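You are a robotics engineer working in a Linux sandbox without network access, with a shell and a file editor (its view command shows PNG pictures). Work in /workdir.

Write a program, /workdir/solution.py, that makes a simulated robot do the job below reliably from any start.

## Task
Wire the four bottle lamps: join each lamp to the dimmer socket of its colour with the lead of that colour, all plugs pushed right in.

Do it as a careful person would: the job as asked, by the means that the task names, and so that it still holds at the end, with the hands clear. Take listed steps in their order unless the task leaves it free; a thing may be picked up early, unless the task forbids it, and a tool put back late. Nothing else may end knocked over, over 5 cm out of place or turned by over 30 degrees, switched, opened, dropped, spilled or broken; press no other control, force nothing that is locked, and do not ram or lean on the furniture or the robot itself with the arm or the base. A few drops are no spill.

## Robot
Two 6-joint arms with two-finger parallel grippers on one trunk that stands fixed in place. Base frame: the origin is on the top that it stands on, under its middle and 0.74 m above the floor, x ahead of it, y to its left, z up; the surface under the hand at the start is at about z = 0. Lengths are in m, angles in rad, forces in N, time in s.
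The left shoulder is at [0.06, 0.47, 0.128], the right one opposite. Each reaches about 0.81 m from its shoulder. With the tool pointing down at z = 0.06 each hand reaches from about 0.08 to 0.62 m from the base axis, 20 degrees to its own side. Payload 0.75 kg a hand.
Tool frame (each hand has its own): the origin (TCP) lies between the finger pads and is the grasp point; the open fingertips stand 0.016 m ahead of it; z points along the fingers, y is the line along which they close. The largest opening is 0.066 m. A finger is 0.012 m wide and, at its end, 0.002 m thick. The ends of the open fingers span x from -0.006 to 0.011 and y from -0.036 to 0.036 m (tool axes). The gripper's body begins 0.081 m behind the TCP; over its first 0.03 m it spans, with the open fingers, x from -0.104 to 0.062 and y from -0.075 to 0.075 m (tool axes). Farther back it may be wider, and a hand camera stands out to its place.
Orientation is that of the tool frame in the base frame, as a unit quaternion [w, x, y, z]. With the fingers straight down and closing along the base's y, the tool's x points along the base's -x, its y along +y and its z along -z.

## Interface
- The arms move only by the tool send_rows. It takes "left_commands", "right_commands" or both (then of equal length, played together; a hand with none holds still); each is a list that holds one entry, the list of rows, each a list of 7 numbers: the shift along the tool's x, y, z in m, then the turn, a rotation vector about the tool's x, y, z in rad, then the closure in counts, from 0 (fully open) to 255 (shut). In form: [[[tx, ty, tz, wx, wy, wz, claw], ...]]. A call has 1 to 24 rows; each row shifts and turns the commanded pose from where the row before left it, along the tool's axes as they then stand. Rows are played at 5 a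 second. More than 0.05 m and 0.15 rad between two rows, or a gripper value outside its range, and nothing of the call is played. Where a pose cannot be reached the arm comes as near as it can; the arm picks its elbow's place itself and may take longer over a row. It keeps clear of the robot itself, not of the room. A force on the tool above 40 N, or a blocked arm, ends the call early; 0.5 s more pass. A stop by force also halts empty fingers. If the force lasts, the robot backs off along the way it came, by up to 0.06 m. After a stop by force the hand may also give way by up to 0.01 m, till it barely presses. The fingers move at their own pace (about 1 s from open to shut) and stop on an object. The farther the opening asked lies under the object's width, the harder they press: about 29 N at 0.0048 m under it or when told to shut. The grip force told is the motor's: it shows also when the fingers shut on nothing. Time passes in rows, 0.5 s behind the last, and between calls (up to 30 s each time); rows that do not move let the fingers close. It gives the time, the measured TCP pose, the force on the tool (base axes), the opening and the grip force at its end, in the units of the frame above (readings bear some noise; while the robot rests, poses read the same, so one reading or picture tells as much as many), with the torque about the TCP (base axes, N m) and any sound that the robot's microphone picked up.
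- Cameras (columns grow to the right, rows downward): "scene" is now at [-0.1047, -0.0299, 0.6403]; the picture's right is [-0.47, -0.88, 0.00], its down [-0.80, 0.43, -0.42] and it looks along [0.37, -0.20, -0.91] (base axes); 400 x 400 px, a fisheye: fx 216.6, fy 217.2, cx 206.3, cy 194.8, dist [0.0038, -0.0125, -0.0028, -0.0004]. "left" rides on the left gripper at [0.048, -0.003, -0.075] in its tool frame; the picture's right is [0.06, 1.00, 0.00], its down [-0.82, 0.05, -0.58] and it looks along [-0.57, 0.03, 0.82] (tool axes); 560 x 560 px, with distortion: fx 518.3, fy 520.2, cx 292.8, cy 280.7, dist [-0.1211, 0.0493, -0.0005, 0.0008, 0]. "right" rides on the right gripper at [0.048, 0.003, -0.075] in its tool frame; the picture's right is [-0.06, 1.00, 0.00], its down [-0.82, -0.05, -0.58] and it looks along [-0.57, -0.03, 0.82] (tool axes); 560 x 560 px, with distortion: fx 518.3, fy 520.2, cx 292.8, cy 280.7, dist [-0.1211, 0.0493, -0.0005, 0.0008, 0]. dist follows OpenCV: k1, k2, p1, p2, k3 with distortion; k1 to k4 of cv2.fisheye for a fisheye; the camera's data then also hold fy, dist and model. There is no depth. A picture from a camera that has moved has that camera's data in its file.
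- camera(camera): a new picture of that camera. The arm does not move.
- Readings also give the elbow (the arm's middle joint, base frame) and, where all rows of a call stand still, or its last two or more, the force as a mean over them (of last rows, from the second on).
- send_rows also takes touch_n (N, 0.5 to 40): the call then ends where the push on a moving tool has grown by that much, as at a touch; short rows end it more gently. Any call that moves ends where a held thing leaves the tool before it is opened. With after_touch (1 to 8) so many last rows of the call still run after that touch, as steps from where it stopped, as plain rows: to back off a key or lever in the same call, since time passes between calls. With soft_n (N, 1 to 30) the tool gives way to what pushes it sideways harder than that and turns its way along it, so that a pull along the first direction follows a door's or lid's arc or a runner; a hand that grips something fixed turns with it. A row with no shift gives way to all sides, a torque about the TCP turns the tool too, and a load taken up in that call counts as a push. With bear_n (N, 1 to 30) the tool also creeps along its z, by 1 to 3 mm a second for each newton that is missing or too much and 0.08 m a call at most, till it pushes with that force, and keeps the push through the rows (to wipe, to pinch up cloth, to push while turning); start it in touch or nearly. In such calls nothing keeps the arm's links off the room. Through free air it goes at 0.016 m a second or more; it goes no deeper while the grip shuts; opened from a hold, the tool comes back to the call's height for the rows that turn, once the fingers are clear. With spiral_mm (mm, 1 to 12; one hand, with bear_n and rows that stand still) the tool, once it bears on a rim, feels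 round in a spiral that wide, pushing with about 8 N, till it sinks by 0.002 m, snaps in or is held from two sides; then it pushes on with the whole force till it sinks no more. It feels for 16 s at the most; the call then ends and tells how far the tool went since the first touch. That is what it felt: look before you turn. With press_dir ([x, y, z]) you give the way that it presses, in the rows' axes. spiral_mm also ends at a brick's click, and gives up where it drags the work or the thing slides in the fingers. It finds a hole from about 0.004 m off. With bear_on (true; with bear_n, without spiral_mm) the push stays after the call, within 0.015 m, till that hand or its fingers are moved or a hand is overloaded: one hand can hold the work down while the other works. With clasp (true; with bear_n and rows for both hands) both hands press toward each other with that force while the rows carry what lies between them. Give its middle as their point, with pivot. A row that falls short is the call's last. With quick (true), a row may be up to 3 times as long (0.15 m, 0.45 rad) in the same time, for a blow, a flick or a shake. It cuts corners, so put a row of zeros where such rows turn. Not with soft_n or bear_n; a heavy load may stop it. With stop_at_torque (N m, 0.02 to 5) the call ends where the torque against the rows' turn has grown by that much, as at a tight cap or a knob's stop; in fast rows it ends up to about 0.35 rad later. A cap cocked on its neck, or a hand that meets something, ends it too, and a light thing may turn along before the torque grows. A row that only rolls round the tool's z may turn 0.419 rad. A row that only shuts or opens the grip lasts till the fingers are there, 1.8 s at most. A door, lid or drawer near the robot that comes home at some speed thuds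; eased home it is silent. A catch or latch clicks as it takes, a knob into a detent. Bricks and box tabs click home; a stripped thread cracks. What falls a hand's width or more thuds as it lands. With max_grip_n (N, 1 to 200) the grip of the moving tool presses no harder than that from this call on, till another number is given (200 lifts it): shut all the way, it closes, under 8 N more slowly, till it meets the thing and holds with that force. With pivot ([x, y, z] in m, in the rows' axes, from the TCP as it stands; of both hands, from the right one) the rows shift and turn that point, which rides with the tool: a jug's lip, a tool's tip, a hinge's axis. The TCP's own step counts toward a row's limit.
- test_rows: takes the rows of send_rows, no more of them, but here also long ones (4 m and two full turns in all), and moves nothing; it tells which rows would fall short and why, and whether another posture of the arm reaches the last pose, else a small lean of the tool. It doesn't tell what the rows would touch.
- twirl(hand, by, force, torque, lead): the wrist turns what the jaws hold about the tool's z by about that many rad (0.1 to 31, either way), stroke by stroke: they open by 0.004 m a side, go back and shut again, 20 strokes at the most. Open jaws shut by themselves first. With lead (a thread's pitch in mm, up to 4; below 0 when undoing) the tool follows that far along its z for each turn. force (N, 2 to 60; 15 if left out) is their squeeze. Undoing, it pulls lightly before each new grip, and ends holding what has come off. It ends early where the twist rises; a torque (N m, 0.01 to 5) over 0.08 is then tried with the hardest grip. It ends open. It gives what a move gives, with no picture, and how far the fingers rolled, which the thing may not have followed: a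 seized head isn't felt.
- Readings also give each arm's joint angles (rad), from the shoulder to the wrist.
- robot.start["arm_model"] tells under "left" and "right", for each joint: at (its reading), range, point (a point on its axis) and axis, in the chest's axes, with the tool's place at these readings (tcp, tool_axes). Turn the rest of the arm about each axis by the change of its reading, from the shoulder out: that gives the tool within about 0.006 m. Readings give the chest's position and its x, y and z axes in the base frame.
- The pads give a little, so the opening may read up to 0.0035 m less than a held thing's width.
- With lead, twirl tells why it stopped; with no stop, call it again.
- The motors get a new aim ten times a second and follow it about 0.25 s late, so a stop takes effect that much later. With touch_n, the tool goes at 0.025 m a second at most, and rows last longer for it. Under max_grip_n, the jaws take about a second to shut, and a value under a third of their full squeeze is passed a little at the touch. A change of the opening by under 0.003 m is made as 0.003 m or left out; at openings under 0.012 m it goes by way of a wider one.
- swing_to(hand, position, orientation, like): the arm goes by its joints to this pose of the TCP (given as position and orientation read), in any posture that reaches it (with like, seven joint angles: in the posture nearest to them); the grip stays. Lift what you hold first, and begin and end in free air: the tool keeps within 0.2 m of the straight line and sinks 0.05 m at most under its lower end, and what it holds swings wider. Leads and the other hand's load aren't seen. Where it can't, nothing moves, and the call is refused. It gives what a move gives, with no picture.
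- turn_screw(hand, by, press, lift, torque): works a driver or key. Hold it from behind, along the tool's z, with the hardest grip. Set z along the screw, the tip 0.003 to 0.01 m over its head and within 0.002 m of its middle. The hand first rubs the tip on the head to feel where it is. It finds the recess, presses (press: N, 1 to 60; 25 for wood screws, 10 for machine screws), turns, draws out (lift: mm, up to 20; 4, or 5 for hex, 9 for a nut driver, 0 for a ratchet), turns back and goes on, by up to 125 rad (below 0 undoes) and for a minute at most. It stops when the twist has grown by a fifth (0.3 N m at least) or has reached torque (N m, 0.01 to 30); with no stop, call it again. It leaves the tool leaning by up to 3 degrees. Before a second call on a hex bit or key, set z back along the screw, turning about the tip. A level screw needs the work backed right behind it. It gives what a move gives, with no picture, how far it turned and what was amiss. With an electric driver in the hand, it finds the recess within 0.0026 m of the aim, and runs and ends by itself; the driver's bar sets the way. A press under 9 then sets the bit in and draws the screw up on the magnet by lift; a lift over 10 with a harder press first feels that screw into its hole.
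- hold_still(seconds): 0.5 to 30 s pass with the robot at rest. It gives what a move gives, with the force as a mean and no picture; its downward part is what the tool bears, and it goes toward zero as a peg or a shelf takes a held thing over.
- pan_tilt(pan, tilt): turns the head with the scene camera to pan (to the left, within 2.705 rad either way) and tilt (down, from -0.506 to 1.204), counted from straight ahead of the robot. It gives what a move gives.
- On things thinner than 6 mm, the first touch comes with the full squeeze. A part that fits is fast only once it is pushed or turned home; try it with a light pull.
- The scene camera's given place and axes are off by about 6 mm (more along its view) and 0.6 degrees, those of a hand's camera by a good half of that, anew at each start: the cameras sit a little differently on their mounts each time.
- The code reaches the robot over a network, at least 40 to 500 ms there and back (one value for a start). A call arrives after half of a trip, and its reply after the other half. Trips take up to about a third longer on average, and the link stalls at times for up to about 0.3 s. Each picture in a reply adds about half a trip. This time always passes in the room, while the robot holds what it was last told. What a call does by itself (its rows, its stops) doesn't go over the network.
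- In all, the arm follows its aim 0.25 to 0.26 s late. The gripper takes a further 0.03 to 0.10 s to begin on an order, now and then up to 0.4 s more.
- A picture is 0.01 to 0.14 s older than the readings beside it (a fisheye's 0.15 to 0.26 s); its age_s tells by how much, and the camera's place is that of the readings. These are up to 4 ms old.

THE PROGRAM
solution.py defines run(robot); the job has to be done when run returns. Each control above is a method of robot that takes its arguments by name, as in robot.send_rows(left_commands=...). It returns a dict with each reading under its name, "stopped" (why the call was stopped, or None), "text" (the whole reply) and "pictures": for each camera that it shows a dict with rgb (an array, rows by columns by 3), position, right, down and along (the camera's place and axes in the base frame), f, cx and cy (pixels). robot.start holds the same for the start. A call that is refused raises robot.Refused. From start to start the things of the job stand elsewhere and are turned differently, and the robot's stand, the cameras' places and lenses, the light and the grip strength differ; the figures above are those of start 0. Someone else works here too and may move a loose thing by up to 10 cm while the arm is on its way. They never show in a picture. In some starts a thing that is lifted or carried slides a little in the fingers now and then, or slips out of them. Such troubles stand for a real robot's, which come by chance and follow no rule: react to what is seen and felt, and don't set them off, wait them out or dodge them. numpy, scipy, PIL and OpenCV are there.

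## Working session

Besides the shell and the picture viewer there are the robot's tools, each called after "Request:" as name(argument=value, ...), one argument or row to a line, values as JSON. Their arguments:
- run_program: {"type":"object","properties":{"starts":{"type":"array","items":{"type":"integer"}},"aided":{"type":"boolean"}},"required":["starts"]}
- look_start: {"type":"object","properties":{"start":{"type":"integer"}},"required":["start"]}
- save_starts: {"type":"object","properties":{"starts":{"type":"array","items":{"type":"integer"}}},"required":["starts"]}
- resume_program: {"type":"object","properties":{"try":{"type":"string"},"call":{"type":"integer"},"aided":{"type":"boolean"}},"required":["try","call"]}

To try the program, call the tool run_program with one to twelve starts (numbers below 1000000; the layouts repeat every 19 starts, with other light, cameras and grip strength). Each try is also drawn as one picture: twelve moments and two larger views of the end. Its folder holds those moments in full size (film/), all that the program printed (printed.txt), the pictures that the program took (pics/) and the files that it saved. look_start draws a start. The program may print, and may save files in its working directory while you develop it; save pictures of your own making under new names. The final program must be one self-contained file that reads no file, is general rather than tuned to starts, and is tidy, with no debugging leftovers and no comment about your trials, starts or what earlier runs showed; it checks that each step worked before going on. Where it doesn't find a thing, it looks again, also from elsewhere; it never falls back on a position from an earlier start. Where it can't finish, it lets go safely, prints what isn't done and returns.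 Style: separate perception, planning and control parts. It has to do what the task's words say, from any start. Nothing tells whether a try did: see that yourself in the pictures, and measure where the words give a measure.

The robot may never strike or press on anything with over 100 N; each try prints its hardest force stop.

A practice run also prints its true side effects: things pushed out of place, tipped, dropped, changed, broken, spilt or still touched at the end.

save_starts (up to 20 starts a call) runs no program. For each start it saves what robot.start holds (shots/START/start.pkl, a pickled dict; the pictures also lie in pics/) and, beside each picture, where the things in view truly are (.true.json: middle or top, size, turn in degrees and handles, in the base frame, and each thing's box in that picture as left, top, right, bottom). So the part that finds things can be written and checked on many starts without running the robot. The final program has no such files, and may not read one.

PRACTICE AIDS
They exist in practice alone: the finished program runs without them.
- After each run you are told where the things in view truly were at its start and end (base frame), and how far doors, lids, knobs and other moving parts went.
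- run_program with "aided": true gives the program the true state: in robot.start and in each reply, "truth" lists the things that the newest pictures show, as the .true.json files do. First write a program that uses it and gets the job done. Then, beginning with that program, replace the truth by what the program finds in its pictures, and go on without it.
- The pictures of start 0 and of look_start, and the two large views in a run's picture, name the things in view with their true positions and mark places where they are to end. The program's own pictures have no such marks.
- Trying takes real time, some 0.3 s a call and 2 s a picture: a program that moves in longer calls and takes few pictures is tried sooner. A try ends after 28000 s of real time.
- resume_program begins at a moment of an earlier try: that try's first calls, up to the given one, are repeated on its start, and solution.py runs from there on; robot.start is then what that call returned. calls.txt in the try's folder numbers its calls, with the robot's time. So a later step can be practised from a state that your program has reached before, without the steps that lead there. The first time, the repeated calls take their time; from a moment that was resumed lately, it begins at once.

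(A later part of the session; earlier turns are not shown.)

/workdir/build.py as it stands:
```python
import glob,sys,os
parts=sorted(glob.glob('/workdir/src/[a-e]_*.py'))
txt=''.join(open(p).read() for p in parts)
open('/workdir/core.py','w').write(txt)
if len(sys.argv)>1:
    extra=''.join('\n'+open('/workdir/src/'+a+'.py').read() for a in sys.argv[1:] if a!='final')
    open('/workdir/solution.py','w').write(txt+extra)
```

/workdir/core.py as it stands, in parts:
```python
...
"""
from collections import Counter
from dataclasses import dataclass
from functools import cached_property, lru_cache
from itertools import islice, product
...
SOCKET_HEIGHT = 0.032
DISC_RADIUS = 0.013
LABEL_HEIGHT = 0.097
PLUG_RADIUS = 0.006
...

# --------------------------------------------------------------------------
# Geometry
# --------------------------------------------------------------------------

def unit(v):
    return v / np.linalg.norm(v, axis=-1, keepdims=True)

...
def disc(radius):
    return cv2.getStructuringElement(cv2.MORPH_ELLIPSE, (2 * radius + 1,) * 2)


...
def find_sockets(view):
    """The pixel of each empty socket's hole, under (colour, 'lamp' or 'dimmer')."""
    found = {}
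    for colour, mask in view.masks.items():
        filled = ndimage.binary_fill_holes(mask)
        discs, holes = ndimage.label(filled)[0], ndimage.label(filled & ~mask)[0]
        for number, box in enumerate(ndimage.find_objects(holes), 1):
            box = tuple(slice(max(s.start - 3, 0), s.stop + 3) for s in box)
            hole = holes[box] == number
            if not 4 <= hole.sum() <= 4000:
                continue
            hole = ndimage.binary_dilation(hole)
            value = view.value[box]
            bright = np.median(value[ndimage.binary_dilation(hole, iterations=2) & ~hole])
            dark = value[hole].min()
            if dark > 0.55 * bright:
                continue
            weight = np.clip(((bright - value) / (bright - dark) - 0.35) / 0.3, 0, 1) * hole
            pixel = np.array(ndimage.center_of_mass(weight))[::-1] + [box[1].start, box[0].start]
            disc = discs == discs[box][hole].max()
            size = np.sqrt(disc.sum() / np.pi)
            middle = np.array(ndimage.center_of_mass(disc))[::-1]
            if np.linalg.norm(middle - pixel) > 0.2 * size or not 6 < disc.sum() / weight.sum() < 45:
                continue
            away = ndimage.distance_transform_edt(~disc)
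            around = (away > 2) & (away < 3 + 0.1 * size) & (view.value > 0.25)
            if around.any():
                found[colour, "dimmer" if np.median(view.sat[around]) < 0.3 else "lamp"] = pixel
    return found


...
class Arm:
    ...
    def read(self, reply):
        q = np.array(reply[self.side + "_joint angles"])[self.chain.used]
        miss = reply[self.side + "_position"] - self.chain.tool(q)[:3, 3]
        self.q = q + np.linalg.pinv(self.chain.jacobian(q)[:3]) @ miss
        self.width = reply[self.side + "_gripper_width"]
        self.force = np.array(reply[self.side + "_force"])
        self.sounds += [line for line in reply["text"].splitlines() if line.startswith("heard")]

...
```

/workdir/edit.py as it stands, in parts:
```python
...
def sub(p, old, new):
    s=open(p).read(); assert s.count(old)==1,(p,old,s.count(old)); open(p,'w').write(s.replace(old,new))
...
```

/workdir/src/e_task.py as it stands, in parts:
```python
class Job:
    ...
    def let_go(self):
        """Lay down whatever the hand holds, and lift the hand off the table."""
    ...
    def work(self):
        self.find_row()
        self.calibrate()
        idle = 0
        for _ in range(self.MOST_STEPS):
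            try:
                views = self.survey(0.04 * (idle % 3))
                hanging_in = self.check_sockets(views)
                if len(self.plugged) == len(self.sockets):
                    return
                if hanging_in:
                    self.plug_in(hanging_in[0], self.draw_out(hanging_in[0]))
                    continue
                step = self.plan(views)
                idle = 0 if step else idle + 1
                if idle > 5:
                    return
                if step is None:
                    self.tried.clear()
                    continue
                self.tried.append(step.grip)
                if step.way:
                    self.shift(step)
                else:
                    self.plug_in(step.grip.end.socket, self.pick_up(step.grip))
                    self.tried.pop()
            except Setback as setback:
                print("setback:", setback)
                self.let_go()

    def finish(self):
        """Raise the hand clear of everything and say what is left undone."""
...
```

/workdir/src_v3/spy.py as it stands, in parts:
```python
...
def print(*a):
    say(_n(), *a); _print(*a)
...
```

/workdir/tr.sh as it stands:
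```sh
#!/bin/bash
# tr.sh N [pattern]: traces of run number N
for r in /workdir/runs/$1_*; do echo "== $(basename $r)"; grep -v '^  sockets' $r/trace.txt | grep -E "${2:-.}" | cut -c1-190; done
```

Request:
run_program(
  starts=[27,28,29,30,31,32,33,34,35,36,37,38],
)

```text
start 27: the program ran to its end; ended at 602 s after 507 calls; force stops 0; side effects: none; picture: runs/017_start27/film.png
truly, at the start (base frame, m): pink lead middle [0.287, 0.111, 0.003]; yellow lead middle [0.254, -0.207, 0.003]; yellow plug middle [0.361, -0.169, 0.006], turned -95.0 degrees; yellow plug middle [0.352, -0.265, 0.006], turned -95.0 degrees; blue lead middle [0.239, -0.249, 0.004]; blue plug middle [0.344, -0.205, 0.006], turned -92.0 degrees; blue plug middle [0.34, -0.301, 0.006], turned -92.0 degrees; green lead middle [0.273, -0.415, 0.003]; green plug middle [0.359, -0.341, 0.006], turned -74.0 degrees; green plug middle [0.385, -0.434, 0.006], turned -74.0 degrees; sorter base middle [0.315, 0.39, 0.051], turned -90.0 degrees; coin sorter leaflet middle [0.584, 0.39, 0.133], turned -90.0 degrees; green coin tube middle [0.208, 0.498, 0.035], turned 90.0 degrees; purple coin tube middle [0.208, 0.444, 0.035], turned 90.0 degrees; pink coin tube middle [0.208, 0.39, 0.035], turned 90.0 degrees; tube holder middle [0.208, 0.39, 0.007], turned -90.0 degrees
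truly, at the end (base frame, m): pink lead middle [0.315, -0.089, 0.017]; pink plug middle [0.407, -0.192, 0.032], turned -90.0 degrees; yellow lead middle [0.311, -0.143, 0.016]; yellow plug middle [0.407, -0.075, 0.032], turned -90.0 degrees; yellow plug middle [0.407, -0.156, 0.032], turned -90.0 degrees; blue lead middle [0.321, -0.264, 0.017]; blue plug middle [0.407, -0.264, 0.033], turned -91.0 degrees; blue plug middle [0.407, -0.345, 0.032], turned -90.0 degrees; green lead middle [0.314, -0.332, 0.019]; green plug middle [0.406, -0.228, 0.032], turned -90.0 degrees; sorter base middle [0.315, 0.39, 0.051], turned -90.0 degrees; coin sorter leaflet middle [0.584, 0.39, 0.133], turned -90.0 degrees; green coin tube middle [0.208, 0.498, 0.035], turned 90.0 degrees; purple coin tube middle [0.208, 0.444, 0.035], turned 90.0 degrees; pink coin tube middle [0.208, 0.39, 0.035], turned 90.0 degrees; tube holder middle [0.208, 0.39, 0.007], turned -90.0 degrees
setback: there is no free way
All four lamps are wired to the dimmer.

start 28: the program ran to its end; ended at 616 s after 497 calls; force stops 0; side effects: none; picture: runs/017_start28/film.png
truly, at the start (base frame, m): pink lead middle [0.165, 0.008, 0.003]; yellow lead middle [0.249, -0.157, 0.004]; yellow plug middle [0.344, -0.091, 0.006], turned -76.0 degrees; yellow plug middle [0.355, -0.173, 0.007], turned -72.0 degrees; blue lead middle [0.261, -0.241, 0.004]; blue plug middle [0.37, -0.237, 0.006], turned -112.0 degrees; blue plug middle [0.346, -0.318, 0.006], turned -111.0 degrees; green lead middle [0.343, -0.425, 0.003]; green plug middle [0.452, -0.391, 0.006], turned -98.0 degrees; sorter base middle [0.315, 0.39, 0.051], turned -90.0 degrees; coin sorter leaflet middle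 [0.584, 0.39, 0.133], turned -90.0 degrees; green coin tube middle [0.208, 0.498, 0.035], turned 90.0 degrees; purple coin tube middle [0.208, 0.444, 0.035], turned 90.0 degrees; pink coin tube middle [0.208, 0.39, 0.035], turned 90.0 degrees; tube holder middle [0.208, 0.39, 0.007], turned -90.0 degrees; blue coin tube middle [0.208, 0.336, 0.035], turned 90.0 degrees
truly, at the end (base frame, m): pink lead middle [0.315, -0.089, 0.019]; pink plug middle [0.407, -0.192, 0.033], turned -91.0 degrees; yellow lead middle [0.312, -0.144, 0.017]; yellow plug middle [0.406, -0.156, 0.032], turned -90.0 degrees; blue lead middle [0.319, -0.265, 0.019]; blue plug middle [0.406, -0.264, 0.033], turned -91.0 degrees; blue plug middle [0.407, -0.345, 0.032], turned -91.0 degrees; green lead middle [0.314, -0.332, 0.022]; green plug middle [0.406, -0.228, 0.033], turned -89.0 degrees; sorter base middle [0.315, 0.39, 0.051], turned -90.0 degrees; coin sorter leaflet middle [0.584, 0.39, 0.133], turned -90.0 degrees; green coin tube middle [0.208, 0.498, 0.035], turned 90.0 degrees; purple coin tube middle [0.208, 0.444, 0.035], turned 90.0 degrees; pink coin tube middle [0.208, 0.39, 0.035], turned 90.0 degrees; tube holder middle [0.208, 0.39, 0.007], turned -90.0 degrees; blue coin tube middle [0.208, 0.336, 0.035], turned 90.0 degrees
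All four lamps are wired to the dimmer.

start 29: the program ran to its end; ended at 540 s after 451 calls; force stops 0; side effects: none; picture: runs/017_start29/film.png
truly, at the start (base frame, m): pink lead middle [0.21, 0.057, 0.003]; yellow lead middle [0.273, -0.136, 0.003]; blue lead middle [0.249, -0.283, 0.003]; blue plug middle [0.355, -0.324, 0.006], turned -87.0 degrees; green lead middle [0.141, -0.283, 0.003]; sorter base middle [0.315, 0.39, 0.051], turned -90.0 degrees; coin sorter leaflet middle [0.584, 0.39, 0.133], turned -90.0 degrees; green coin tube middle [0.208, 0.498, 0.035], turned 90.0 degrees; purple coin tube middle [0.208, 0.444, 0.035], turned 90.0 degrees; pink coin tube middle [0.208, 0.39, 0.035], turned 90.0 degrees; tube holder middle [0.208, 0.39, 0.007], turned -90.0 degrees; blue coin tube middle [0.208, 0.336, 0.035], turned 90.0 degrees; yellow coin tube middle [0.208, 0.282, 0.035], turned 90.0 degrees; bottle-top hopper middle [0.235, 0.175, 0.028], turned 90.0 degrees
truly, at the end (base frame, m): pink lead middle [0.315, -0.089, 0.021]; pink plug middle [0.407, -0.192, 0.032], turned -91.0 degrees; yellow lead middle [0.305, -0.114, 0.016]; yellow plug middle [0.407, -0.075, 0.032], turned -90.0 degrees; yellow plug middle [0.407, -0.156, 0.032], turned -90.0 degrees; blue lead middle [0.305, -0.306, 0.016]; blue plug middle [0.407, -0.264, 0.032], turned -90.0 degrees; blue plug middle [0.407, -0.345, 0.032], turned -90.0 degrees; green lead middle [0.315, -0.33, 0.021]; green plug middle [0.407, -0.228, 0.032], turned -90.0 degrees; sorter base middle [0.315, 0.39, 0.051], turned -90.0 degrees; coin sorter leaflet middle [0.584, 0.39, 0.133], turned -90.0 degrees; green coin tube middle [0.208, 0.498,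 0.035], turned 90.0 degrees; purple coin tube middle [0.208, 0.444, 0.035], turned 90.0 degrees; pink coin tube middle [0.208, 0.39, 0.035], turned 90.0 degrees; tube holder middle [0.208, 0.39, 0.007], turned -90.0 degrees
All four lamps are wired to the dimmer.

start 30: the program ran to its end; ended at 589 s after 529 calls; force stops 0; side effects: none; picture: runs/017_start30/film.png
truly, at the start (base frame, m): pink lead middle [0.153, -0.09, 0.003]; yellow lead middle [0.21, -0.249, 0.003]; yellow plug middle [0.3, -0.194, 0.006], turned -92.0 degrees; yellow plug middle [0.324, -0.291, 0.006], turned -86.0 degrees; blue lead middle [0.199, -0.264, 0.004]; blue plug middle [0.312, -0.238, 0.006], turned -96.0 degrees; blue plug middle [0.288, -0.33, 0.006], turned -104.0 degrees; green lead middle [0.294, -0.521, 0.003]; green plug middle [0.373, -0.439, 0.006], turned -69.0 degrees; green plug middle [0.407, -0.528, 0.006], turned -69.0 degrees; sorter base middle [0.315, 0.39, 0.051], turned -90.0 degrees; coin sorter leaflet middle [0.584, 0.39, 0.133], turned -90.0 degrees; green coin tube middle [0.208, 0.498, 0.035], turned 90.0 degrees; purple coin tube middle [0.208, 0.444, 0.035], turned 90.0 degrees; pink coin tube middle [0.208, 0.39, 0.035], turned 90.0 degrees; tube holder middle [0.208, 0.39, 0.007], turned -90.0 degrees
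truly, at the end (base frame, m): pink lead middle [0.316, -0.09, 0.017]; pink plug middle [0.407, -0.192, 0.032], turned -90.0 degrees; yellow lead middle [0.316, -0.149, 0.018]; yellow plug middle [0.407, -0.075, 0.032], turned -89.0 degrees; yellow plug middle [0.407, -0.156, 0.033], turned -90.0 degrees; blue lead middle [0.317, -0.269, 0.021]; blue plug middle [0.407, -0.263, 0.032], turned -92.0 degrees; blue plug middle [0.407, -0.345, 0.032], turned -90.0 degrees; green lead middle [0.325, -0.301, 0.021]; green plug middle [0.406, -0.227, 0.032], turned -92.0 degrees; sorter base middle [0.315, 0.39, 0.051], turned -90.0 degrees; coin sorter leaflet middle [0.584, 0.39, 0.133], turned -90.0 degrees; green coin tube middle [0.208, 0.498, 0.035], turned 90.0 degrees; purple coin tube middle [0.208, 0.444, 0.035], turned 90.0 degrees; pink coin tube middle [0.208, 0.39, 0.035], turned 90.0 degrees; tube holder middle [0.208, 0.39, 0.007], turned -90.0 degrees
All four lamps are wired to the dimmer.

start 31: the program ran to its end; ended at 728 s after 501 calls; force stops 0; side effects: none; picture: runs/017_start31/film.png
truly, at the start (base frame, m): pink lead middle [0.274, 0.065, 0.003]; yellow lead middle [0.254, -0.124, 0.003]; blue lead middle [0.28, -0.29, 0.003]; blue plug middle [0.384, -0.335, 0.006], turned -88.0 degrees; green lead middle [0.337, -0.431, 0.003]; green plug middle [0.444, -0.393, 0.006], turned -95.0 degrees; green plug middle [0.435, -0.488, 0.006], turned -95.0 degrees; coin sorter leaflet middle [0.584, 0.39, 0.133], turned -90.0 degrees; sorter base middle [0.315, 0.39, 0.051], turned -90.0 degrees; green coin tube middle [0.208, 0.498, 0.035], turned 90.0 degrees; purple coin tube middle [0.208, 0.444, 0.035],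 turned 90.0 degrees; pink coin tube middle [0.208, 0.39, 0.035], turned 90.0 degrees; tube holder middle [0.208, 0.39, 0.007], turned -90.0 degrees; blue coin tube middle [0.208, 0.336, 0.035], turned 90.0 degrees; yellow coin tube middle [0.208, 0.282, 0.035], turned 90.0 degrees; bottle-top hopper middle [0.235, 0.175, 0.028], turned 90.0 degrees
truly, at the end (base frame, m): pink lead middle [0.315, -0.087, 0.02]; pink plug middle [0.407, -0.192, 0.032], turned -91.0 degrees; yellow lead middle [0.305, -0.119, 0.015]; yellow plug middle [0.407, -0.075, 0.032], turned -90.0 degrees; yellow plug middle [0.407, -0.156, 0.032], turned -90.0 degrees; blue lead middle [0.305, -0.305, 0.016]; blue plug middle [0.407, -0.264, 0.032], turned -90.0 degrees; blue plug middle [0.407, -0.345, 0.033], turned -90.0 degrees; green lead middle [0.315, -0.33, 0.021]; green plug middle [0.407, -0.228, 0.032], turned -90.0 degrees; coin sorter leaflet middle [0.584, 0.39, 0.133], turned -90.0 degrees; sorter base middle [0.315, 0.39, 0.051], turned -90.0 degrees; green coin tube middle [0.208, 0.498, 0.035], turned 90.0 degrees; purple coin tube middle [0.208, 0.444, 0.035], turned 90.0 degrees; pink coin tube middle [0.208, 0.39, 0.035], turned 90.0 degrees; tube holder middle [0.208, 0.39, 0.007], turned -90.0 degrees
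All four lamps are wired to the dimmer.

start 32: the program ran to its end; ended at 525 s after 485 calls; force stops 0; side effects: none; picture: runs/017_start32/film.png
truly, at the start (base frame, m): pink lead middle [0.245, 0.032, 0.003]; yellow lead middle [0.244, -0.109, 0.004]; blue lead middle [0.245, -0.106, 0.005]; green lead middle [0.216, -0.282, 0.003]; green plug middle [0.31, -0.346, 0.006], turned -99.0 degrees; coin sorter leaflet middle [0.584, 0.44, 0.133], turned -90.0 degrees; sorter base middle [0.315, 0.44, 0.051], turned -90.0 degrees; pink coin tube middle [0.208, 0.44, 0.035], turned 90.0 degrees; purple coin tube middle [0.208, 0.494, 0.035], turned 90.0 degrees; green coin tube middle [0.208, 0.548, 0.035], turned 90.0 degrees; blue coin tube middle [0.208, 0.386, 0.035], turned 90.0 degrees; tube holder middle [0.208, 0.44, 0.007], turned -90.0 degrees; yellow coin tube middle [0.208, 0.332, 0.035], turned 90.0 degrees; bottle-top hopper middle [0.235, 0.225, 0.028], turned 90.0 degrees
truly, at the end (base frame, m): pink lead middle [0.315, -0.04, 0.021]; pink plug middle [0.407, -0.142, 0.032], turned -89.0 degrees; yellow lead middle [0.304, -0.064, 0.016]; yellow plug middle [0.407, -0.106, 0.032], turned -90.0 degrees; blue lead middle [0.305, -0.253, 0.015]; blue plug middle [0.407, -0.214, 0.032], turned -90.0 degrees; blue plug middle [0.406, -0.295, 0.032], turned -90.0 degrees; green lead middle [0.314, -0.28, 0.021]; green plug middle [0.407, -0.178, 0.033], turned -90.0 degrees; coin sorter leaflet middle [0.584, 0.44, 0.133], turned -90.0 degrees; sorter base middle [0.315, 0.44, 0.051], turned -90.0 degrees; pink coin tube middle [0.208, 0.44, 0.035], turned 90.0 degrees; purple coin tube middle [0.208, 0.494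, 0.035], turned 90.0 degrees; green coin tube middle [0.208, 0.548, 0.035], turned 90.0 degrees; blue coin tube middle [0.208, 0.386, 0.035], turned 90.0 degrees; tube holder middle [0.208, 0.44, 0.007], turned -90.0 degrees
All four lamps are wired to the dimmer.

start 33: the program ran to its end; ended at 849 s after 525 calls; force stops 0; side effects: none; picture: runs/017_start33/film.png
truly, at the start (base frame, m): pink lead middle [0.167, -0.109, 0.005]; yellow lead middle [0.276, -0.072, 0.003]; blue lead middle [0.202, -0.213, 0.004]; green lead middle [0.256, -0.411, 0.003]; green plug middle [0.354, -0.353, 0.006], turned -84.0 degrees; green plug middle [0.363, -0.448, 0.006], turned -84.0 degrees; sorter base middle [0.315, 0.39, 0.051], turned -90.0 degrees; coin sorter leaflet middle [0.584, 0.39, 0.133], turned -90.0 degrees; green coin tube middle [0.208, 0.498, 0.035], turned 90.0 degrees; purple coin tube middle [0.208, 0.444, 0.035], turned 90.0 degrees; pink coin tube middle [0.208, 0.39, 0.035], turned 90.0 degrees; tube holder middle [0.208, 0.39, 0.007], turned -90.0 degrees; blue coin tube middle [0.208, 0.336, 0.035], turned 90.0 degrees; yellow coin tube middle [0.208, 0.282, 0.035], turned 90.0 degrees; bottle-top hopper middle [0.235, 0.175, 0.028], turned 90.0 degrees
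truly, at the end (base frame, m): pink lead middle [0.315, -0.092, 0.021]; pink plug middle [0.406, -0.192, 0.032], turned -90.0 degrees; yellow lead middle [0.304, -0.116, 0.016]; yellow plug middle [0.406, -0.075, 0.032], turned -90.0 degrees; yellow plug middle [0.407, -0.156, 0.032], turned -90.0 degrees; blue lead middle [0.306, -0.294, 0.016]; blue plug middle [0.407, -0.264, 0.032], turned -90.0 degrees; blue plug middle [0.407, -0.345, 0.032], turned -90.0 degrees; green lead middle [0.315, -0.331, 0.019]; green plug middle [0.407, -0.228, 0.032], turned -90.0 degrees; sorter base middle [0.315, 0.39, 0.051], turned -90.0 degrees; coin sorter leaflet middle [0.584, 0.39, 0.133], turned -90.0 degrees; green coin tube middle [0.208, 0.498, 0.035], turned 90.0 degrees; purple coin tube middle [0.208, 0.444, 0.035], turned 90.0 degrees; pink coin tube middle [0.208, 0.39, 0.035], turned 90.0 degrees; tube holder middle [0.208, 0.39, 0.007], turned -90.0 degrees
All four lamps are wired to the dimmer.

start 34: the program ran to its end; ended at 562 s after 532 calls; force stops 0; side effects: none; picture: runs/017_start34/film.png
truly, at the start (base frame, m): pink lead middle [0.269, -0.005, 0.003]; yellow lead middle [0.204, -0.255, 0.004]; yellow plug middle [0.307, -0.271, 0.006], turned -68.0 degrees; blue lead middle [0.255, -0.259, 0.003]; blue plug middle [0.366, -0.237, 0.006], turned -107.0 degrees; blue plug middle [0.341, -0.338, 0.006], turned -106.0 degrees; green lead middle [0.239, -0.506, 0.003]; green plug middle [0.307, -0.414, 0.006], turned -62.0 degrees; green plug middle [0.352, -0.499, 0.006], turned -62.0 degrees; sorter base middle [0.315, 0.39, 0.051], turned -90.0 degrees; coin sorter leaflet middle [0.584, 0.39, 0.133], turned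 -90.0 degrees; green coin tube middle [0.208, 0.498, 0.035], turned 90.0 degrees; purple coin tube middle [0.208, 0.444, 0.035], turned 90.0 degrees; pink coin tube middle [0.208, 0.39, 0.035], turned 90.0 degrees; tube holder middle [0.208, 0.39, 0.007], turned -90.0 degrees; blue coin tube middle [0.208, 0.336, 0.035], turned 90.0 degrees
truly, at the end (base frame, m): pink lead middle [0.316, -0.089, 0.016]; pink plug middle [0.407, -0.191, 0.033], turned -91.0 degrees; yellow lead middle [0.304, -0.114, 0.017]; yellow plug middle [0.407, -0.075, 0.032], turned -90.0 degrees; yellow plug middle [0.406, -0.156, 0.032], turned -91.0 degrees; blue lead middle [0.305, -0.305, 0.017]; blue plug middle [0.406, -0.264, 0.033], turned -90.0 degrees; blue plug middle [0.406, -0.345, 0.032], turned -90.0 degrees; green lead middle [0.314, -0.329, 0.022]; green plug middle [0.406, -0.228, 0.032], turned -90.0 degrees; sorter base middle [0.315, 0.39, 0.051], turned -90.0 degrees; coin sorter leaflet middle [0.584, 0.39, 0.133], turned -90.0 degrees; green coin tube middle [0.208, 0.498, 0.035], turned 90.0 degrees; purple coin tube middle [0.208, 0.444, 0.035], turned 90.0 degrees; pink coin tube middle [0.208, 0.39, 0.035], turned 90.0 degrees; tube holder middle [0.208, 0.39, 0.007], turned -90.0 degrees
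setback: the green plug sits too badly in the fingers for its lamp
All four lamps are wired to the dimmer.

start 35: the program ran to its end; ended at 633 s after 555 calls; force stops 0; side effects: none; picture: runs/017_start35/film.png
truly, at the start (base frame, m): pink lead middle [0.287, -0.025, 0.003]; yellow lead middle [0.199, -0.185, 0.003]; blue lead middle [0.275, -0.369, 0.003]; blue plug middle [0.379, -0.323, 0.006], turned -91.0 degrees; blue plug middle [0.378, -0.419, 0.006], turned -91.0 degrees; green lead middle [0.249, -0.317, 0.004]; green plug middle [0.359, -0.279, 0.006], turned -98.0 degrees; green plug middle [0.346, -0.374, 0.006], turned -98.0 degrees; sorter base middle [0.315, 0.39, 0.051], turned -90.0 degrees; coin sorter leaflet middle [0.584, 0.39, 0.133], turned -90.0 degrees; green coin tube middle [0.208, 0.498, 0.035], turned 90.0 degrees; purple coin tube middle [0.208, 0.444, 0.035], turned 90.0 degrees; pink coin tube middle [0.208, 0.39, 0.035], turned 90.0 degrees; tube holder middle [0.208, 0.39, 0.007], turned -90.0 degrees; blue coin tube middle [0.208, 0.336, 0.035], turned 90.0 degrees; yellow coin tube middle [0.208, 0.282, 0.035], turned 90.0 degrees
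truly, at the end (base frame, m): pink lead middle [0.315, -0.088, 0.021]; pink plug middle [0.407, -0.192, 0.033], turned -91.0 degrees; yellow lead middle [0.305, -0.113, 0.015]; yellow plug middle [0.407, -0.075, 0.032], turned -90.0 degrees; yellow plug middle [0.407, -0.156, 0.031], turned -90.0 degrees; blue lead middle [0.306, -0.311, 0.016]; blue plug middle [0.407, -0.264, 0.033], turned -90.0 degrees; blue plug middle [0.407, -0.345, 0.032], turned -90.0 degrees; green lead middle [0.315, -0.334, 0.018]; green plug middle [0.407, -0.228, 0.032], turned -90.0 degrees; sorter base middle [0.315, 0.39, 0.051], turned -90.0 degrees; coin sorter leaflet middle [0.584, 0.39, 0.133], turned -90.0 degrees; green coin tube middle [0.208, 0.498, 0.035], turned 90.0 degrees; purple coin tube middle [0.208, 0.444, 0.035], turned 90.0 degrees; pink coin tube middle [0.208, 0.39, 0.035], turned 90.0 degrees; tube holder middle [0.208, 0.39, 0.007], turned -90.0 degrees
All four lamps are wired to the dimmer.

start 36: the program ran to its end; ended at 623 s after 523 calls; force stops 0; side effects: none; picture: runs/017_start36/film.png
truly, at the start (base frame, m): pink lead middle [0.232, -0.04, 0.003]; yellow lead middle [0.263, -0.192, 0.003]; yellow plug middle [0.376, -0.192, 0.006], turned -115.0 degrees; yellow plug middle [0.337, -0.28, 0.006], turned -113.0 degrees; blue lead middle [0.194, -0.277, 0.004]; blue plug middle [0.293, -0.216, 0.006], turned -83.0 degrees; blue plug middle [0.3, -0.321, 0.006], turned -88.0 degrees; green lead middle [0.27, -0.492, 0.003]; green plug middle [0.347, -0.408, 0.006], turned -68.0 degrees; green plug middle [0.384, -0.497, 0.006], turned -68.0 degrees; sorter base middle [0.315, 0.39, 0.051], turned -90.0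 degrees; coin sorter leaflet middle [0.584, 0.39, 0.133], turned -90.0 degrees; green coin tube middle [0.208, 0.498, 0.035], turned 90.0 degrees; purple coin tube middle [0.208, 0.444, 0.035], turned 90.0 degrees; pink coin tube middle [0.208, 0.39, 0.035], turned 90.0 degrees; tube holder middle [0.208, 0.39, 0.007], turned -90.0 degrees
truly, at the end (base frame, m): pink lead middle [0.315, -0.087, 0.018]; pink plug middle [0.407, -0.192, 0.032], turned -90.0 degrees; yellow lead middle [0.306, -0.119, 0.017]; yellow plug middle [0.407, -0.075, 0.032], turned -90.0 degrees; yellow plug middle [0.407, -0.156, 0.032], turned -90.0 degrees; blue lead middle [0.305, -0.308, 0.018]; blue plug middle [0.407, -0.264, 0.032], turned -91.0 degrees; blue plug middle [0.407, -0.345, 0.032], turned -91.0 degrees; green lead middle [0.315, -0.33, 0.019]; green plug middle [0.407, -0.228, 0.032], turned -90.0 degrees; sorter base middle [0.315, 0.39, 0.051], turned -90.0 degrees; coin sorter leaflet middle [0.584, 0.39, 0.133], turned -90.0 degrees; green coin tube middle [0.208, 0.498, 0.035], turned 90.0 degrees; purple coin tube middle [0.208, 0.444, 0.035], turned 90.0 degrees; pink coin tube middle [0.208, 0.39, 0.035], turned 90.0 degrees; tube holder middle [0.208, 0.39, 0.007], turned -90.0 degrees
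All four lamps are wired to the dimmer.

start 37: the program ran to its end; ended at 684 s after 485 calls; force stops 0; side effects: none; picture: runs/017_start37/film.png
truly, at the start (base frame, m): pink lead middle [0.297, 0.12, 0.003]; yellow lead middle [0.269, -0.099, 0.003]; blue lead middle [0.221, -0.325, 0.003]; blue plug middle [0.335, -0.326, 0.006], turned -65.0 degrees; green lead middle [0.266, -0.457, 0.003]; green plug middle [0.376, -0.429, 0.006], turned -101.0 degrees; green plug middle [0.358, -0.523, 0.006], turned -101.0 degrees; coin sorter leaflet middle [0.584, 0.39, 0.133], turned -90.0 degrees; sorter base middle [0.315, 0.39, 0.051], turned -90.0 degrees; green coin tube middle [0.208, 0.498, 0.035], turned 90.0 degrees; purple coin tube middle [0.208, 0.444, 0.035], turned 90.0 degrees; pink coin tube middle [0.208, 0.39, 0.035], turned 90.0 degrees; blue coin tube middle [0.208, 0.336, 0.035], turned 90.0 degrees; tube holder middle [0.208, 0.39, 0.007], turned -90.0 degrees; yellow coin tube middle [0.208, 0.282, 0.035], turned 90.0 degrees; bottle-top hopper middle [0.216, 0.187, 0.028], turned 83.0 degrees
truly, at the end (base frame, m): pink lead middle [0.315, -0.088, 0.021]; pink plug middle [0.407, -0.192, 0.033], turned -91.0 degrees; yellow lead middle [0.305, -0.116, 0.017]; yellow plug middle [0.407, -0.075, 0.032], turned -90.0 degrees; yellow plug middle [0.407, -0.156, 0.032], turned -90.0 degrees; blue lead middle [0.305, -0.301, 0.017]; blue plug middle [0.406, -0.264, 0.033], turned -90.0 degrees; blue plug middle [0.407, -0.345, 0.032], turned -90.0 degrees; green lead middle [0.315, -0.331, 0.02]; green plug middle [0.407, -0.228, 0.032], turned -90.0 degrees; coin sorter leaflet middle [0.584, 0.39, 0.133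], turned -90.0 degrees; sorter base middle [0.315, 0.39, 0.051], turned -90.0 degrees; green coin tube middle [0.208, 0.498, 0.035], turned 90.0 degrees; purple coin tube middle [0.208, 0.444, 0.035], turned 90.0 degrees; pink coin tube middle [0.208, 0.39, 0.035], turned 90.0 degrees; blue coin tube middle [0.208, 0.336, 0.035], turned 90.0 degrees
All four lamps are wired to the dimmer.

start 38: the program ran to its end; ended at 612 s after 486 calls; force stops 0; side effects: none; picture: runs/017_start38/film.png
truly, at the start (base frame, m): pink lead middle [0.188, -0.016, 0.003]; yellow lead middle [0.223, -0.23, 0.004]; yellow plug middle [0.322, -0.271, 0.006], turned -75.0 degrees; blue lead middle [0.189, -0.156, 0.003]; green lead middle [0.262, -0.385, 0.003]; green plug middle [0.362, -0.331, 0.006], turned -87.0 degrees; green plug middle [0.367, -0.427, 0.006], turned -87.0 degrees; coin sorter leaflet middle [0.584, 0.39, 0.133], turned -90.0 degrees; sorter base middle [0.315, 0.39, 0.051], turned -90.0 degrees; green coin tube middle [0.208, 0.498, 0.035], turned 90.0 degrees; purple coin tube middle [0.208, 0.444, 0.035], turned 90.0 degrees; pink coin tube middle [0.208, 0.39, 0.035], turned 90.0 degrees; tube holder middle [0.208, 0.39, 0.007], turned -90.0 degrees; blue coin tube middle [0.208, 0.336, 0.035], turned 90.0 degrees; yellow coin tube middle [0.208, 0.282, 0.035], turned 90.0 degrees; bottle-top hopper middle [0.235, 0.175, 0.028], turned 90.0 degrees
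truly, at the end (base frame, m): pink lead middle [0.314, -0.089, 0.021]; pink plug middle [0.406, -0.192, 0.032], turned -90.0 degrees; yellow lead middle [0.305, -0.116, 0.017]; yellow plug middle [0.407, -0.075, 0.032], turned -90.0 degrees; yellow plug middle [0.407, -0.156, 0.032], turned -90.0 degrees; blue lead middle [0.305, -0.306, 0.018]; blue plug middle [0.407, -0.264, 0.033], turned -90.0 degrees; blue plug middle [0.406, -0.345, 0.033], turned -90.0 degrees; green lead middle [0.316, -0.331, 0.017]; green plug middle [0.407, -0.228, 0.032], turned -90.0 degrees; green plug middle [0.406, -0.435, 0.033], turned -91.0 degrees; coin sorter leaflet middle [0.584, 0.39, 0.133], turned -90.0 degrees; sorter base middle [0.315, 0.39, 0.051], turned -90.0 degrees; green coin tube middle [0.208, 0.498, 0.035], turned 90.0 degrees; purple coin tube middle [0.208, 0.444, 0.035], turned 90.0 degrees; pink coin tube middle [0.208, 0.39, 0.035], turned 90.0 degrees
All four lamps are wired to the dimmer.
```

```bash
cd /workdir && ./tr.sh 017 'MOVE|setback|gave|FAIL|DRAW|None|NO STEP|cpu|not done|Error|ARM|sockets 8' | cut -c1-200
```

```text
== 017_start27
  STEP pink lamp MOVE run 0.21 open 22 tilt 30 flip 0 cost 0.12 turn 12 [0. 0.] [234.6 120.5] -> [167.   -0.7]
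  [108] push FAIL roll -12 [-2.3 -0.1 -0.5] -> [7.9 0.3 1.6] 7 11 15 24 33 37
[114] setback: there is no free way
[505] sockets 8 g:-0.7 b:-0.1 p:-0.1 y:-0.0 g:0.1 b:-0.4 y:0.4 p:0.8 []
cpu 56 s; sounds []
== 017_start28
  STEP green lamp MOVE run 0.05 open 22 tilt 30 flip 0 cost 0.12 turn -12 [0. 0.] [ 395.  -474.7] -> [ 301.9 -466.6]
  STEP green dimmer MOVE run 0.05 open 18 tilt 42 flip 0 cost 0.06 turn 0 [0. 0.] [ 388.6 -374.5] -> [ 298.1 -356.7]
[495] sockets 8 g:-0.7 b:-0.5 b:-0.4 p:0.1 y:-0.3 g:-0.1 p:0.3 y:-0.4 []
cpu 56 s; sounds []
== 017_start29
  STEP blue dimmer MOVE run 0.06 open 18 tilt 15 flip 0 cost 0.00 turn 0 [0. 0.] [ 290.  -229.3] -> [ 288.6 -258.3]
[449] sockets 8 g:-0.7 b:0.1 b:0.1 p:0.1 y:-0.2 g:-0.4 p:-0.2 y:-0.1 []
cpu 51 s; sounds []
== 017_start30
  STEP blue dimmer MOVE run 0.04 open 18 tilt 15 flip 0 cost 0.00 turn 0 [0. 0.] [ 259.8 -229.4] -> [ 299.4 -148. ]
  STEP yellow lamp MOVE run 0.04 open 13 tilt 15 flip 0 cost 0.10 turn 0 [0.  2.5] [ 252.2 -184.7] -> [ 254.4 -157.9]
  STEP pink lamp MOVE run 0.00 open 26 tilt 15 flip 0 cost 0.00 turn 0 [-2.  0.] [249. -31.] -> [294.  -38.3]
[527] sockets 8 g:-0.0 b:-0.1 p:-0.1 y:-0.5 g:0.6 b:0.1 y:-0.6 p:0.2 []
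cpu 64 s; sounds []
== 017_start31
  STEP green lamp MOVE run 0.05 open 22 tilt 15 flip 0 cost 0.10 turn -12 [0. 0.] [ 382.7 -485.2] -> [ 294.6 -471.8]
  STEP green dimmer MOVE run 0.05 open 18 tilt 42 flip 0 cost 0.06 turn 0 [0. 0.] [ 384.8 -385.7] -> [ 296.6 -384.7]
[499] sockets 8 g:-1.2 b:-0.9 p:-0.4 y:0.0 g:-0.6 b:-0.4 y:0.1 p:-0.2 []
cpu 58 s; sounds []
== 017_start32
  STEP green dimmer MOVE run 0.12 open 18 tilt 30 flip 1 cost 0.02 turn 0 [0. 0.] [ 209.7 -237.3] -> [ 154.  -341.5]
[483] sockets 8 g:-0.7 b:-0.4 b:-1.2 p:0.6 y:-0.9 g:-1.1 y:0.4 p:0.1 []
cpu 58 s; sounds []
== 017_start33
  STEP blue dimmer MOVE run 0.04 open 18 tilt 15 flip 0 cost 0.00 turn 0 [0. 0.] [ 268.4 -190.3] -> [ 306.2 -157.5]
  STEP pink dimmer MOVE run 0.05 open 18 tilt 15 flip 0 cost 0.00 turn 0 [0. 0.] [ 234.2 -243.6] -> [ 237.6 -173.5]
  STEP pink lamp MOVE run 0.06 open 12 tilt 15 flip 0 cost 0.30 turn 0 [ 0.  -2.8] [ 249.5 -102.8] -> [247.2 -27.2]
[523] sockets 8 g:-0.7 b:-0.7 b:-0.6 p:-0.1 y:-0.8 g:-0.6 y:0.6 p:-0.7 []
cpu 65 s; sounds []
== 017_start34
  STEP yellow lamp MOVE run 0.04 open 13 tilt 15 flip 0 cost 0.10 turn 0 [0.  2.5] [ 258.6 -205.9] -> [ 287.6 -139.7]
  [431] push FAIL roll -12 [-1.7  0.5  0.5] -> [13.2  1.3  2.9] 7 13 14 22 29 29
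  [451] push FAIL roll -12 [-2.  -0.9  0.4] -> [14.3  1.2  1.5] 7 11 16 25 29 29
[459] setback: the green plug sits too badly in the fingers for its lamp
[530] sockets 8 g:-0.6 b:-0.4 p:-0.4 y:0.3 g:-0.3 b:-0.2 y:-0.1 p:0.3 []
cpu 56 s; sounds []
== 017_start35
  STEP green lamp MOVE run 0.14 open 18 tilt 30 flip 1 cost 0.02 turn 0 [0. 0.] [ 215.7 -362.3] -> [ 203.7 -453.2]
  STEP green lamp MOVE run 0.09 open 18 tilt 0 flip 0 cost 0.04 turn 0 [0. 0.] [ 244.5 -436.7] -> [ 313.8 -552.8]
  STEP blue dimmer MOVE run 0.05 open 18 tilt 15 flip 0 cost 0.00 turn 0 [0. 0.] [ 340.7 -349.7] -> [ 313.3 -306.5]
  STEP pink dimmer MOVE run 0.19 open 18 tilt 15 flip 1 cost 0.00 turn 0 [0. 0.] [245.  -59.2] -> [187.9 -12.2]
[553] sockets 8 g:-1.5 b:-0.1 p:-0.1 y:0.7 g:-0.6 b:-0.7 p:-0.2 y:-0.1 []
cpu 67 s; sounds []
== 017_start36
  STEP yellow dimmer MOVE run 0.07 open 18 tilt 15 flip 1 cost 0.00 turn 0 [0. 0.] [ 268.  -237.1] -> [ 164.  -237.8]
  STEP blue dimmer MOVE run 0.14 open 18 tilt 0 flip 0 cost 0.04 turn 0 [0. 0.] [ 216.1 -142.5] -> [ 143. -272.]
  [483] push FAIL roll 0 [-1.9 -0.8 -0.2] -> [10.2  0.7  1.3] 6 7 15 16 24 26 28
[521] sockets 8 g:0.3 b:-0.7 b:-0.8 p:0.4 y:-0.5 g:-0.1 y:-0.4 p:-0.2 []
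cpu 58 s; sounds []
== 017_start37
  STEP blue dimmer MOVE run 0.04 open 18 tilt 15 flip 0 cost 0.00 turn 0 [0. 0.] [ 270.9 -262.5] -> [ 304.4 -308.6]
  STEP pink lamp MOVE run 0.22 open 18 tilt 42 flip 0 cost 0.06 turn 0 [0. 0.] [255.8 121. ] -> [164.1  37.3]
[483] sockets 8 g:-0.8 b:-0.9 b:-0.9 p:-0.9 y:-0.7 g:-0.4 p:-0.2 y:-0.6 []
cpu 66 s; sounds []
== 017_start38
  STEP blue lamp MOVE run 0.04 open 18 tilt 15 flip 0 cost 0.00 turn 0 [0. 0.] [ 242.  -215.3] -> [ 249.1 -190.5]
  STEP blue dimmer MOVE run 0.07 open 18 tilt 15 flip 0 cost 0.00 turn 0 [0. 0.] [ 267.9 -187.6] -> [ 248.9 -291.9]
[484] sockets 8 g:-1.0 b:-0.1 b:-0.4 p:0.4 y:-0.3 g:-0.4 p:-0.2 y:-0.1 []
cpu 57 s; sounds []
```

```bash
cd /workdir && grep -n -B6 -A12 'FAIL' runs/017_start27/trace.txt | cut -c1-200; echo ------; grep -n -B6 -A14 'FAIL' runs/017_start34/trace.txt | cut -c1-200; echo -----; grep -n -B6 -A6 'FAIL' runs/017_start36/trace.txt | cut -c1-200
```

```text
7-[82] sockets 0  []
8-[82] ends pd(321,-6,21) pl(347,85,15) yd(355,-273,-7) yl(366,-177,-6) gl(385,-442,15) gd(361,-350,15) bl(343,-308,-4) bd(349,-213,-3) under:
9-  STEP green lamp plug run 0.00 open 30 tilt 40 flip 0 cost 0.10 turn 12 [-2.  0.] [ 384.6 -442.2]
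10-  [87] refind [0.1 0.  0.4] dip 0
11-  [91] took w 10.4 f 33 fz 4 miss [-0.8  1.  -0.4]
12-  [97] held [-1.4 -0.1 -0.1] [-0.2 -0.7] q0.79
13:  [108] push FAIL roll -12 [-2.3 -0.1 -0.5] -> [7.9 0.3 1.6] 7 11 15 24 33 37
14-  [114] held [-0.2  0.   0.4] [ 5.7 -0.1] q0.81
15-[114] setback: there is no free way
16-[139] sockets 0  []
17-[139] ends pd(321,-6,21) pl(347,86,15) yd(355,-272,-6) yl(366,-177,-6) gl(382,-442,25) gd(361,-349,14) bl(343,-308,-4) bd(349,-213,-3) under:
18-  STEP green lamp plug run 0.00 open 26 tilt 40 flip 0 cost 0.00 turn 0 [-2.  0.] [ 382.3 -442.3]
19-  [144] refind [-0.7 -0.3  0.9] dip 1
20-  [147] took w 10.2 f 33 fz 4 miss [0.7 0.4 0.3]
21-  [153] held [-0.2 -0.  -0.5] [-0.7 -0.3] q0.81
22-  [162] push OK roll -12 [-2.4  0.6 -0.7] -> [10.5  0.2  1.2] 8 11 19 17
23-[183] sockets 1 g:-1.1 []
24-[183] ends pd(321,-6,21) pl(347,87,15) yd(355,-273,-6) yl(365,-177,-6) gd(361,-347,5) bl(343,-309,-4) bd(348,-213,-3) under:
25-  STEP yellow lamp plug run 0.00 open 26 tilt 40 flip 0 cost 0.00 turn 0 [-2.  0.] [ 365.3 -176.7]
------
56-[406] sockets 7 b:-1.1 p:-0.6 y:0.2 g:-1.3 b:0.1 y:0.4 p:0.3 []
57-[406] ends gl(333,-482,-57) under:
58-  STEP green lamp plug run 0.00 open 26 tilt 40 flip 0 cost 0.00 turn 0 [-2.  0.] [ 332.8 -481.7]
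59-  [411] refind [ 1.1  0.  -1. ] dip 1
60-  [414] took w 10.6 f 33 fz 5 miss [-0.7 -1.3 -0.5]
61-  [420] held [-0.7 -0.2 -0.1] [-1.1 -0.1] q0.79
62:  [431] push FAIL roll -12 [-1.7  0.5  0.5] -> [13.2  1.3  2.9] 7 13 14 22 29 29
63-  [437] held [-4.9  0.  -1.3] [2.  0.7] q0.75
64-  [439] held [-5.   0.  -1.2] [2.  0.6] q0.77
65:  [451] push FAIL roll -12 [-2.  -0.9  0.4] -> [14.3  1.2  1.5] 7 11 16 25 29 29
66-  [457] held [-6.1 -0.  -0.3] [ 6.1 -0.6] q0.71
67-  [459] held [-5.9  0.  -0.3] [ 6.  -0.3] q0.75
68-[459] setback: the green plug sits too badly in the fingers for its lamp
69-[484] sockets 7 b:-0.9 p:-0.3 y:-0.1 g:-1.1 b:-0.2 y:0.2 p:0.3 []
70-[484] ends gl(326,-472,-57) under:
71-  STEP green lamp plug run 0.00 open 30 tilt 40 flip 0 cost 0.10 turn 12 [-2.  0.] [ 326.2 -471.6]
72-  [489] refind [-0.2  0.1 -0.9] dip 1
73-  [492] took w 10.6 f 33 fz 6 miss [-0.2  0.1 -0.1]
74-  [498] held [ 0.4 -0.2  0.3] [-1.   0.3] q0.79
75-  [509] push OK roll -12 [-1.4  0.2  1. ] -> [12.3  1.4  1.1] 7 8 15 19 22 31
76-[530] sockets 8 g:-0.6 b:-0.4 p:-0.4 y:0.3 g:-0.3 b:-0.2 y:-0.1 p:0.3 []
77-[532] All four lamps are wired to the dimmer.
78-cpu 56 s; sounds []
-----
60-[456] sockets 7 g:0.3 b:-1.1 p:0.1 y:-0.7 g:-0.6 y:-0.1 p:0.3 []
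61-[456] ends bd(242,-180,45) under:
62-  STEP blue dimmer plug run 0.00 open 26 tilt 20 flip 0 cost 0.10 turn 0 [-2.  0.] [ 242.1 -180.3]
63-  [461] refind [-1.7  1.3  4.6] dip -4
64-  [465] took w 10.5 f 33 fz 5 miss [0.1 2.4 2.2]
65-  [471] held [ 0.3 -0.1 -1.2] [-2.2  0.7] q0.77
66:  [483] push FAIL roll 0 [-1.9 -0.8 -0.2] -> [10.2  0.7  1.3] 6 7 15 16 24 26 28
67-  [489] held [ 0.4 -0.  -1.1] [ 5.3 -0.1] q0.79
68-  [500] push OK roll 0 [-0.6  0.1  0.2] -> [11.8  0.3 -0.2] 5 8 13 16 18 19
69-[521] sockets 8 g:0.3 b:-0.7 b:-0.8 p:0.4 y:-0.5 g:-0.1 y:-0.4 p:-0.2 []
70-[523] All four lamps are wired to the dimmer.
71-cpu 58 s; sounds []
```

```bash
cd /workdir && for r in runs/016_start* runs/017_start*; do echo $r; grep -A0 -E 'STEP.*plug|push' $r/trace.txt | awk '/STEP/{c=$2" "$3" tilt "$10} /push/{print "   ", c, $0}' | grep -E 'green lamp'; done | cut -c1-150
```

```text
runs/016_start19
    green lamp tilt 40   [245] push OK roll -12 [-1.2  0.7  1.2] -> [12.8  0.7  0.6] 7 11 14 21 23 34
runs/016_start20
    green lamp tilt 40   [400] push OK roll -12 [-1.8  1.2  1. ] -> [11.1 -0.3  1.4] 7 9 13 18 18
runs/016_start21
    green lamp tilt 40   [421] push OK roll -12 [-1.7 -0.2  0. ] -> [11.8  0.6  0.6] 7 10 16 16 28
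runs/016_start22
    green lamp tilt 40   [389] push OK roll -12 [-2.6 -0.3  0.5] -> [12.1 -0.2  0.4] 6 10 14 22 15
runs/016_start23
    green lamp tilt 40   [244] push OK roll -12 [-1.8  0.1  0.7] -> [12.6  0.1  2.2] 7 7 13 16 25 30
runs/016_start24
    green lamp tilt 40   [242] push OK roll 24 [-2.2  0.7 -0.8] -> [12.7 -0.2  1.9] 9 9 14 18 22 32
runs/016_start25
    green lamp tilt 30   [298] push OK roll 24 [-1.  -0.8  1.1] -> [12.1  0.1  1.3] 8 10 13 21 23 31
runs/016_start26
    green lamp tilt 40   [316] push OK roll -12 [-2.2 -0.5 -0.5] -> [10.2 -0.1  1.2] 7 10 15 19 16
runs/017_start27
    green lamp tilt 40   [108] push FAIL roll -12 [-2.3 -0.1 -0.5] -> [7.9 0.3 1.6] 7 11 15 24 33 37
    green lamp tilt 40   [162] push OK roll -12 [-2.4  0.6 -0.7] -> [10.5  0.2  1.2] 8 11 19 17
runs/017_start28
    green lamp tilt 40   [235] push OK roll -12 [-2.1 -1.1 -0.4] -> [12.1 -0.6 -0.3] 8 11 17 15 35
runs/017_start29
    green lamp tilt 40   [331] push OK roll -12 [-2.1  0.3 -0.1] -> [11.5  0.2  0.5] 6 10 13 18 16 32
runs/017_start30
    green lamp tilt 40   [153] push OK roll -12 [-1.   0.2 -0.8] -> [11.3  1.4  1.7] 10 12 16 16 29
runs/017_start31
    green lamp tilt 40   [478] push OK roll -12 [-1.5  0.2 -0.8] -> [11.4  0.2  1.6] 7 11 13 20 17
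runs/017_start32
    green lamp tilt 40   [462] push OK roll -12 [-1.5  0.2  0.3] -> [11.3  0.4  0.6] 11 10 16 14 34
runs/017_start33
    green lamp tilt 40   [197] push OK roll -12 [-2.4  1.2  0.1] -> [12.1  0.5  0.6] 11 11 18 15 32
runs/017_start34
    green lamp tilt 40   [431] push FAIL roll -12 [-1.7  0.5  0.5] -> [13.2  1.3  2.9] 7 13 14 22 29 29
    green lamp tilt 40   [451] push FAIL roll -12 [-2.  -0.9  0.4] -> [14.3  1.2  1.5] 7 11 16 25 29 29
    green lamp tilt 40   [509] push OK roll -12 [-1.4  0.2  1. ] -> [12.3  1.4  1.1] 7 8 15 19 22 31
runs/017_start35
    green lamp tilt 40   [217] push OK roll -12 [-1.3 -0.5 -0.2] -> [12.6  0.3  1.9] 5 10 14 20 21 32
runs/017_start36
    green lamp tilt 40   [176] push OK roll -12 [-1.4  0.1  0.5] -> [ 9.9 -0.   0.9] 8 11 16 15
runs/017_start37
    green lamp tilt 40   [279] push OK roll -12 [-2.2 -0.  -0.9] -> [11.6 -0.4  1.6] 7 9 14 17 18
runs/017_start38
    green lamp tilt 40   [247] push OK roll -12 [-1.8 -1.1  0.4] -> [11.7  0.7  1. ] 6 11 15 17 21
```

```bash
cd /workdir && cp -r src src_v4 && python3 - <<'E'
import re,ast
t=open('core.py').read()
tree=ast.parse(t)
names=set()
for n in ast.walk(tree):
    if isinstance(n,(ast.FunctionDef,ast.ClassDef)): names.add(n.name)
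    if isinstance(n,ast.Assign):
        for x in n.targets:
            for y in ast.walk(x):
                if isinstance(y,ast.Name): names.add(y.id)
                if isinstance(y,ast.Attribute): names.add(y.attr)
    if isinstance(n,(ast.Import,ast.ImportFrom)):
        for a in n.names: names.add(a.asname or a.name)
    if isinstance(n,ast.arg): names.add(n.arg)
for k in sorted(names):
    c=len(re.findall(r'\b'+re.escape(k)+r'\b',t))
    if c<2: print('unused',k)
print(max(len(l) for l in t.splitlines()), len(t.splitlines()))
for i,l in enumerate(t.splitlines()):
    if len(l)>120: print(i,l)
E
python3 -m pyflakes core.py 2>&1 | head; python3 -m pycodestyle --max-line-length=120 core.py 2>&1 | head; grep -n 'self.hue\|\.hue\b' core.py; cat edit.py
```

```text
unused DISC_RADIUS
120 1839
python3.13: No module named pyflakes
python3.13: No module named pycodestyle
282:        self.hue, self.sat = hue, sat
A='/workdir/src/a_geometry.py';B='/workdir/src/b_perception.py'; C='/workdir/src/c_planning.py'; D='/workdir/src/d_control.py'; T='/workdir/src/e_task.py'; S='/workdir/src/spy.py'
def sub(p, old, new):
    s=open(p).read(); assert s.count(old)==1,(p,old,s.count(old)); open(p,'w').write(s.replace(old,new))
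def span(p, first, upto, new):
    s=open(p).read(); assert s.count(first)==1,(p,first,s.count(first)); i=s.index(first); j=s.index(upto,i) if upto else len(s)
    open(p,'w').write(s[:i]+new+s[j:])
```

```bash
cd /workdir && python3 - <<'E'
from edit import *
sub(A,"DISC_RADIUS = 0.013\n","")
sub(A,"from collections import Counter\n","from collections import Counter\nfrom contextlib import suppress\n")
sub(B,"""        self.hue, self.sat = hue, sat
""","""        self.sat = sat
""")
sub(B,"""            disc = discs == discs[box][hole].max()
            size = np.sqrt(disc.sum() / np.pi)
            middle = np.array(ndimage.center_of_mass(disc))[::-1]
            if np.linalg.norm(middle - pixel) > 0.2 * size or not 6 < disc.sum() / weight.sum() < 45:
                continue
            away = ndimage.distance_transform_edt(~disc)
""","""            face = faces == faces[box][hole].max()
            size = np.sqrt(face.sum() / np.pi)
            middle = np.array(ndimage.center_of_mass(face))[::-1]
            if np.linalg.norm(middle - pixel) > 0.2 * size or not 6 < face.sum() / weight.sum() < 45:
                continue
            away = ndimage.distance_transform_edt(~face)
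""")
sub(B,"discs, holes = ndimage","faces, holes = ndimage")
sub(T,"""                print("setback:", setback)
                self.let_go()
""","""                print("setback:", setback)
                with suppress(Setback):
                    self.let_go()
""")
E
head -c 300 src/e_task.py | cat -A | head -8; sed -n '/def finish/,$p' src/e_task.py
```

```text
$
class Job:$
    """The skills that the job is made of, and their order."""$
$
    MOST_STEPS = 40$
    ATTEMPTS = ((0, 0, 25), (0, 0, 28), (0, -0.002, 28),        # aim aside and up (m), hardest push (N)$
                (0, 0.002, 28), (0.002, 0, 31), (-0.002, 0, 31))$
$
    def finish(self):
        """Raise the hand clear of everything and say what is left undone."""
        if self.arm is not None:
            self.let_go()
            self.arm.opening = FULL_OPENING
            self.go(tool_pose(apply(self.row.frame, (-0.2, 0, 0.26)), self.row.yaw, 0.0))


def run(robot):
    job = Job(robot)
    for part in (job.work, job.finish):
        try:
            part()
        except Setback as setback:
            print("gave up:", setback)
    missing = [name for name in product(COLOURS, ("lamp", "dimmer")) if name not in job.plugged]
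    for colour, socket in missing:
        print("not done: the %s plug is not in its %s socket" % (colour, socket))
    if not missing:
        print("All four lamps are wired to the dimmer.")
```

```bash
cd /workdir && python3 - <<'E'
from edit import *
s=open(T).read()
open(T,'w').write("""

# --------------------------------------------------------------------------
# The job
# --------------------------------------------------------------------------
"""+s)
sub(T,'''"""Raise the hand clear of everything and say what is left undone."""''','''"""Let go and raise the hand clear of everything."""''')
sub(T,"""            except Setback as setback:
                print("setback:", setback)
""","""            except (Setback, ValueError) as setback:      # a fit that breaks down raises ValueError
                print("setback:", setback)
""")
sub(T,"""        except Setback as setback:
            print("gave up:", setback)
""","""        except Exception as error:      # whatever went wrong, the hand still has to let go
            print("gave up:", error)
""")
E
python3 build.py dev spy && python3 - <<'E'
import re
t=open('/workdir/core.py').read()
for m in re.finditer(r'(\n*)# -{20,}\n# (\w.*)\n# -{20,}(\n*)',t): print(len(m.group(1)),m.group(2),len(m.group(3)))
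E
```

```text
3 Geometry 2
3 Perception 2
3 Planning 2
2 Control 2
4 The job 2
```

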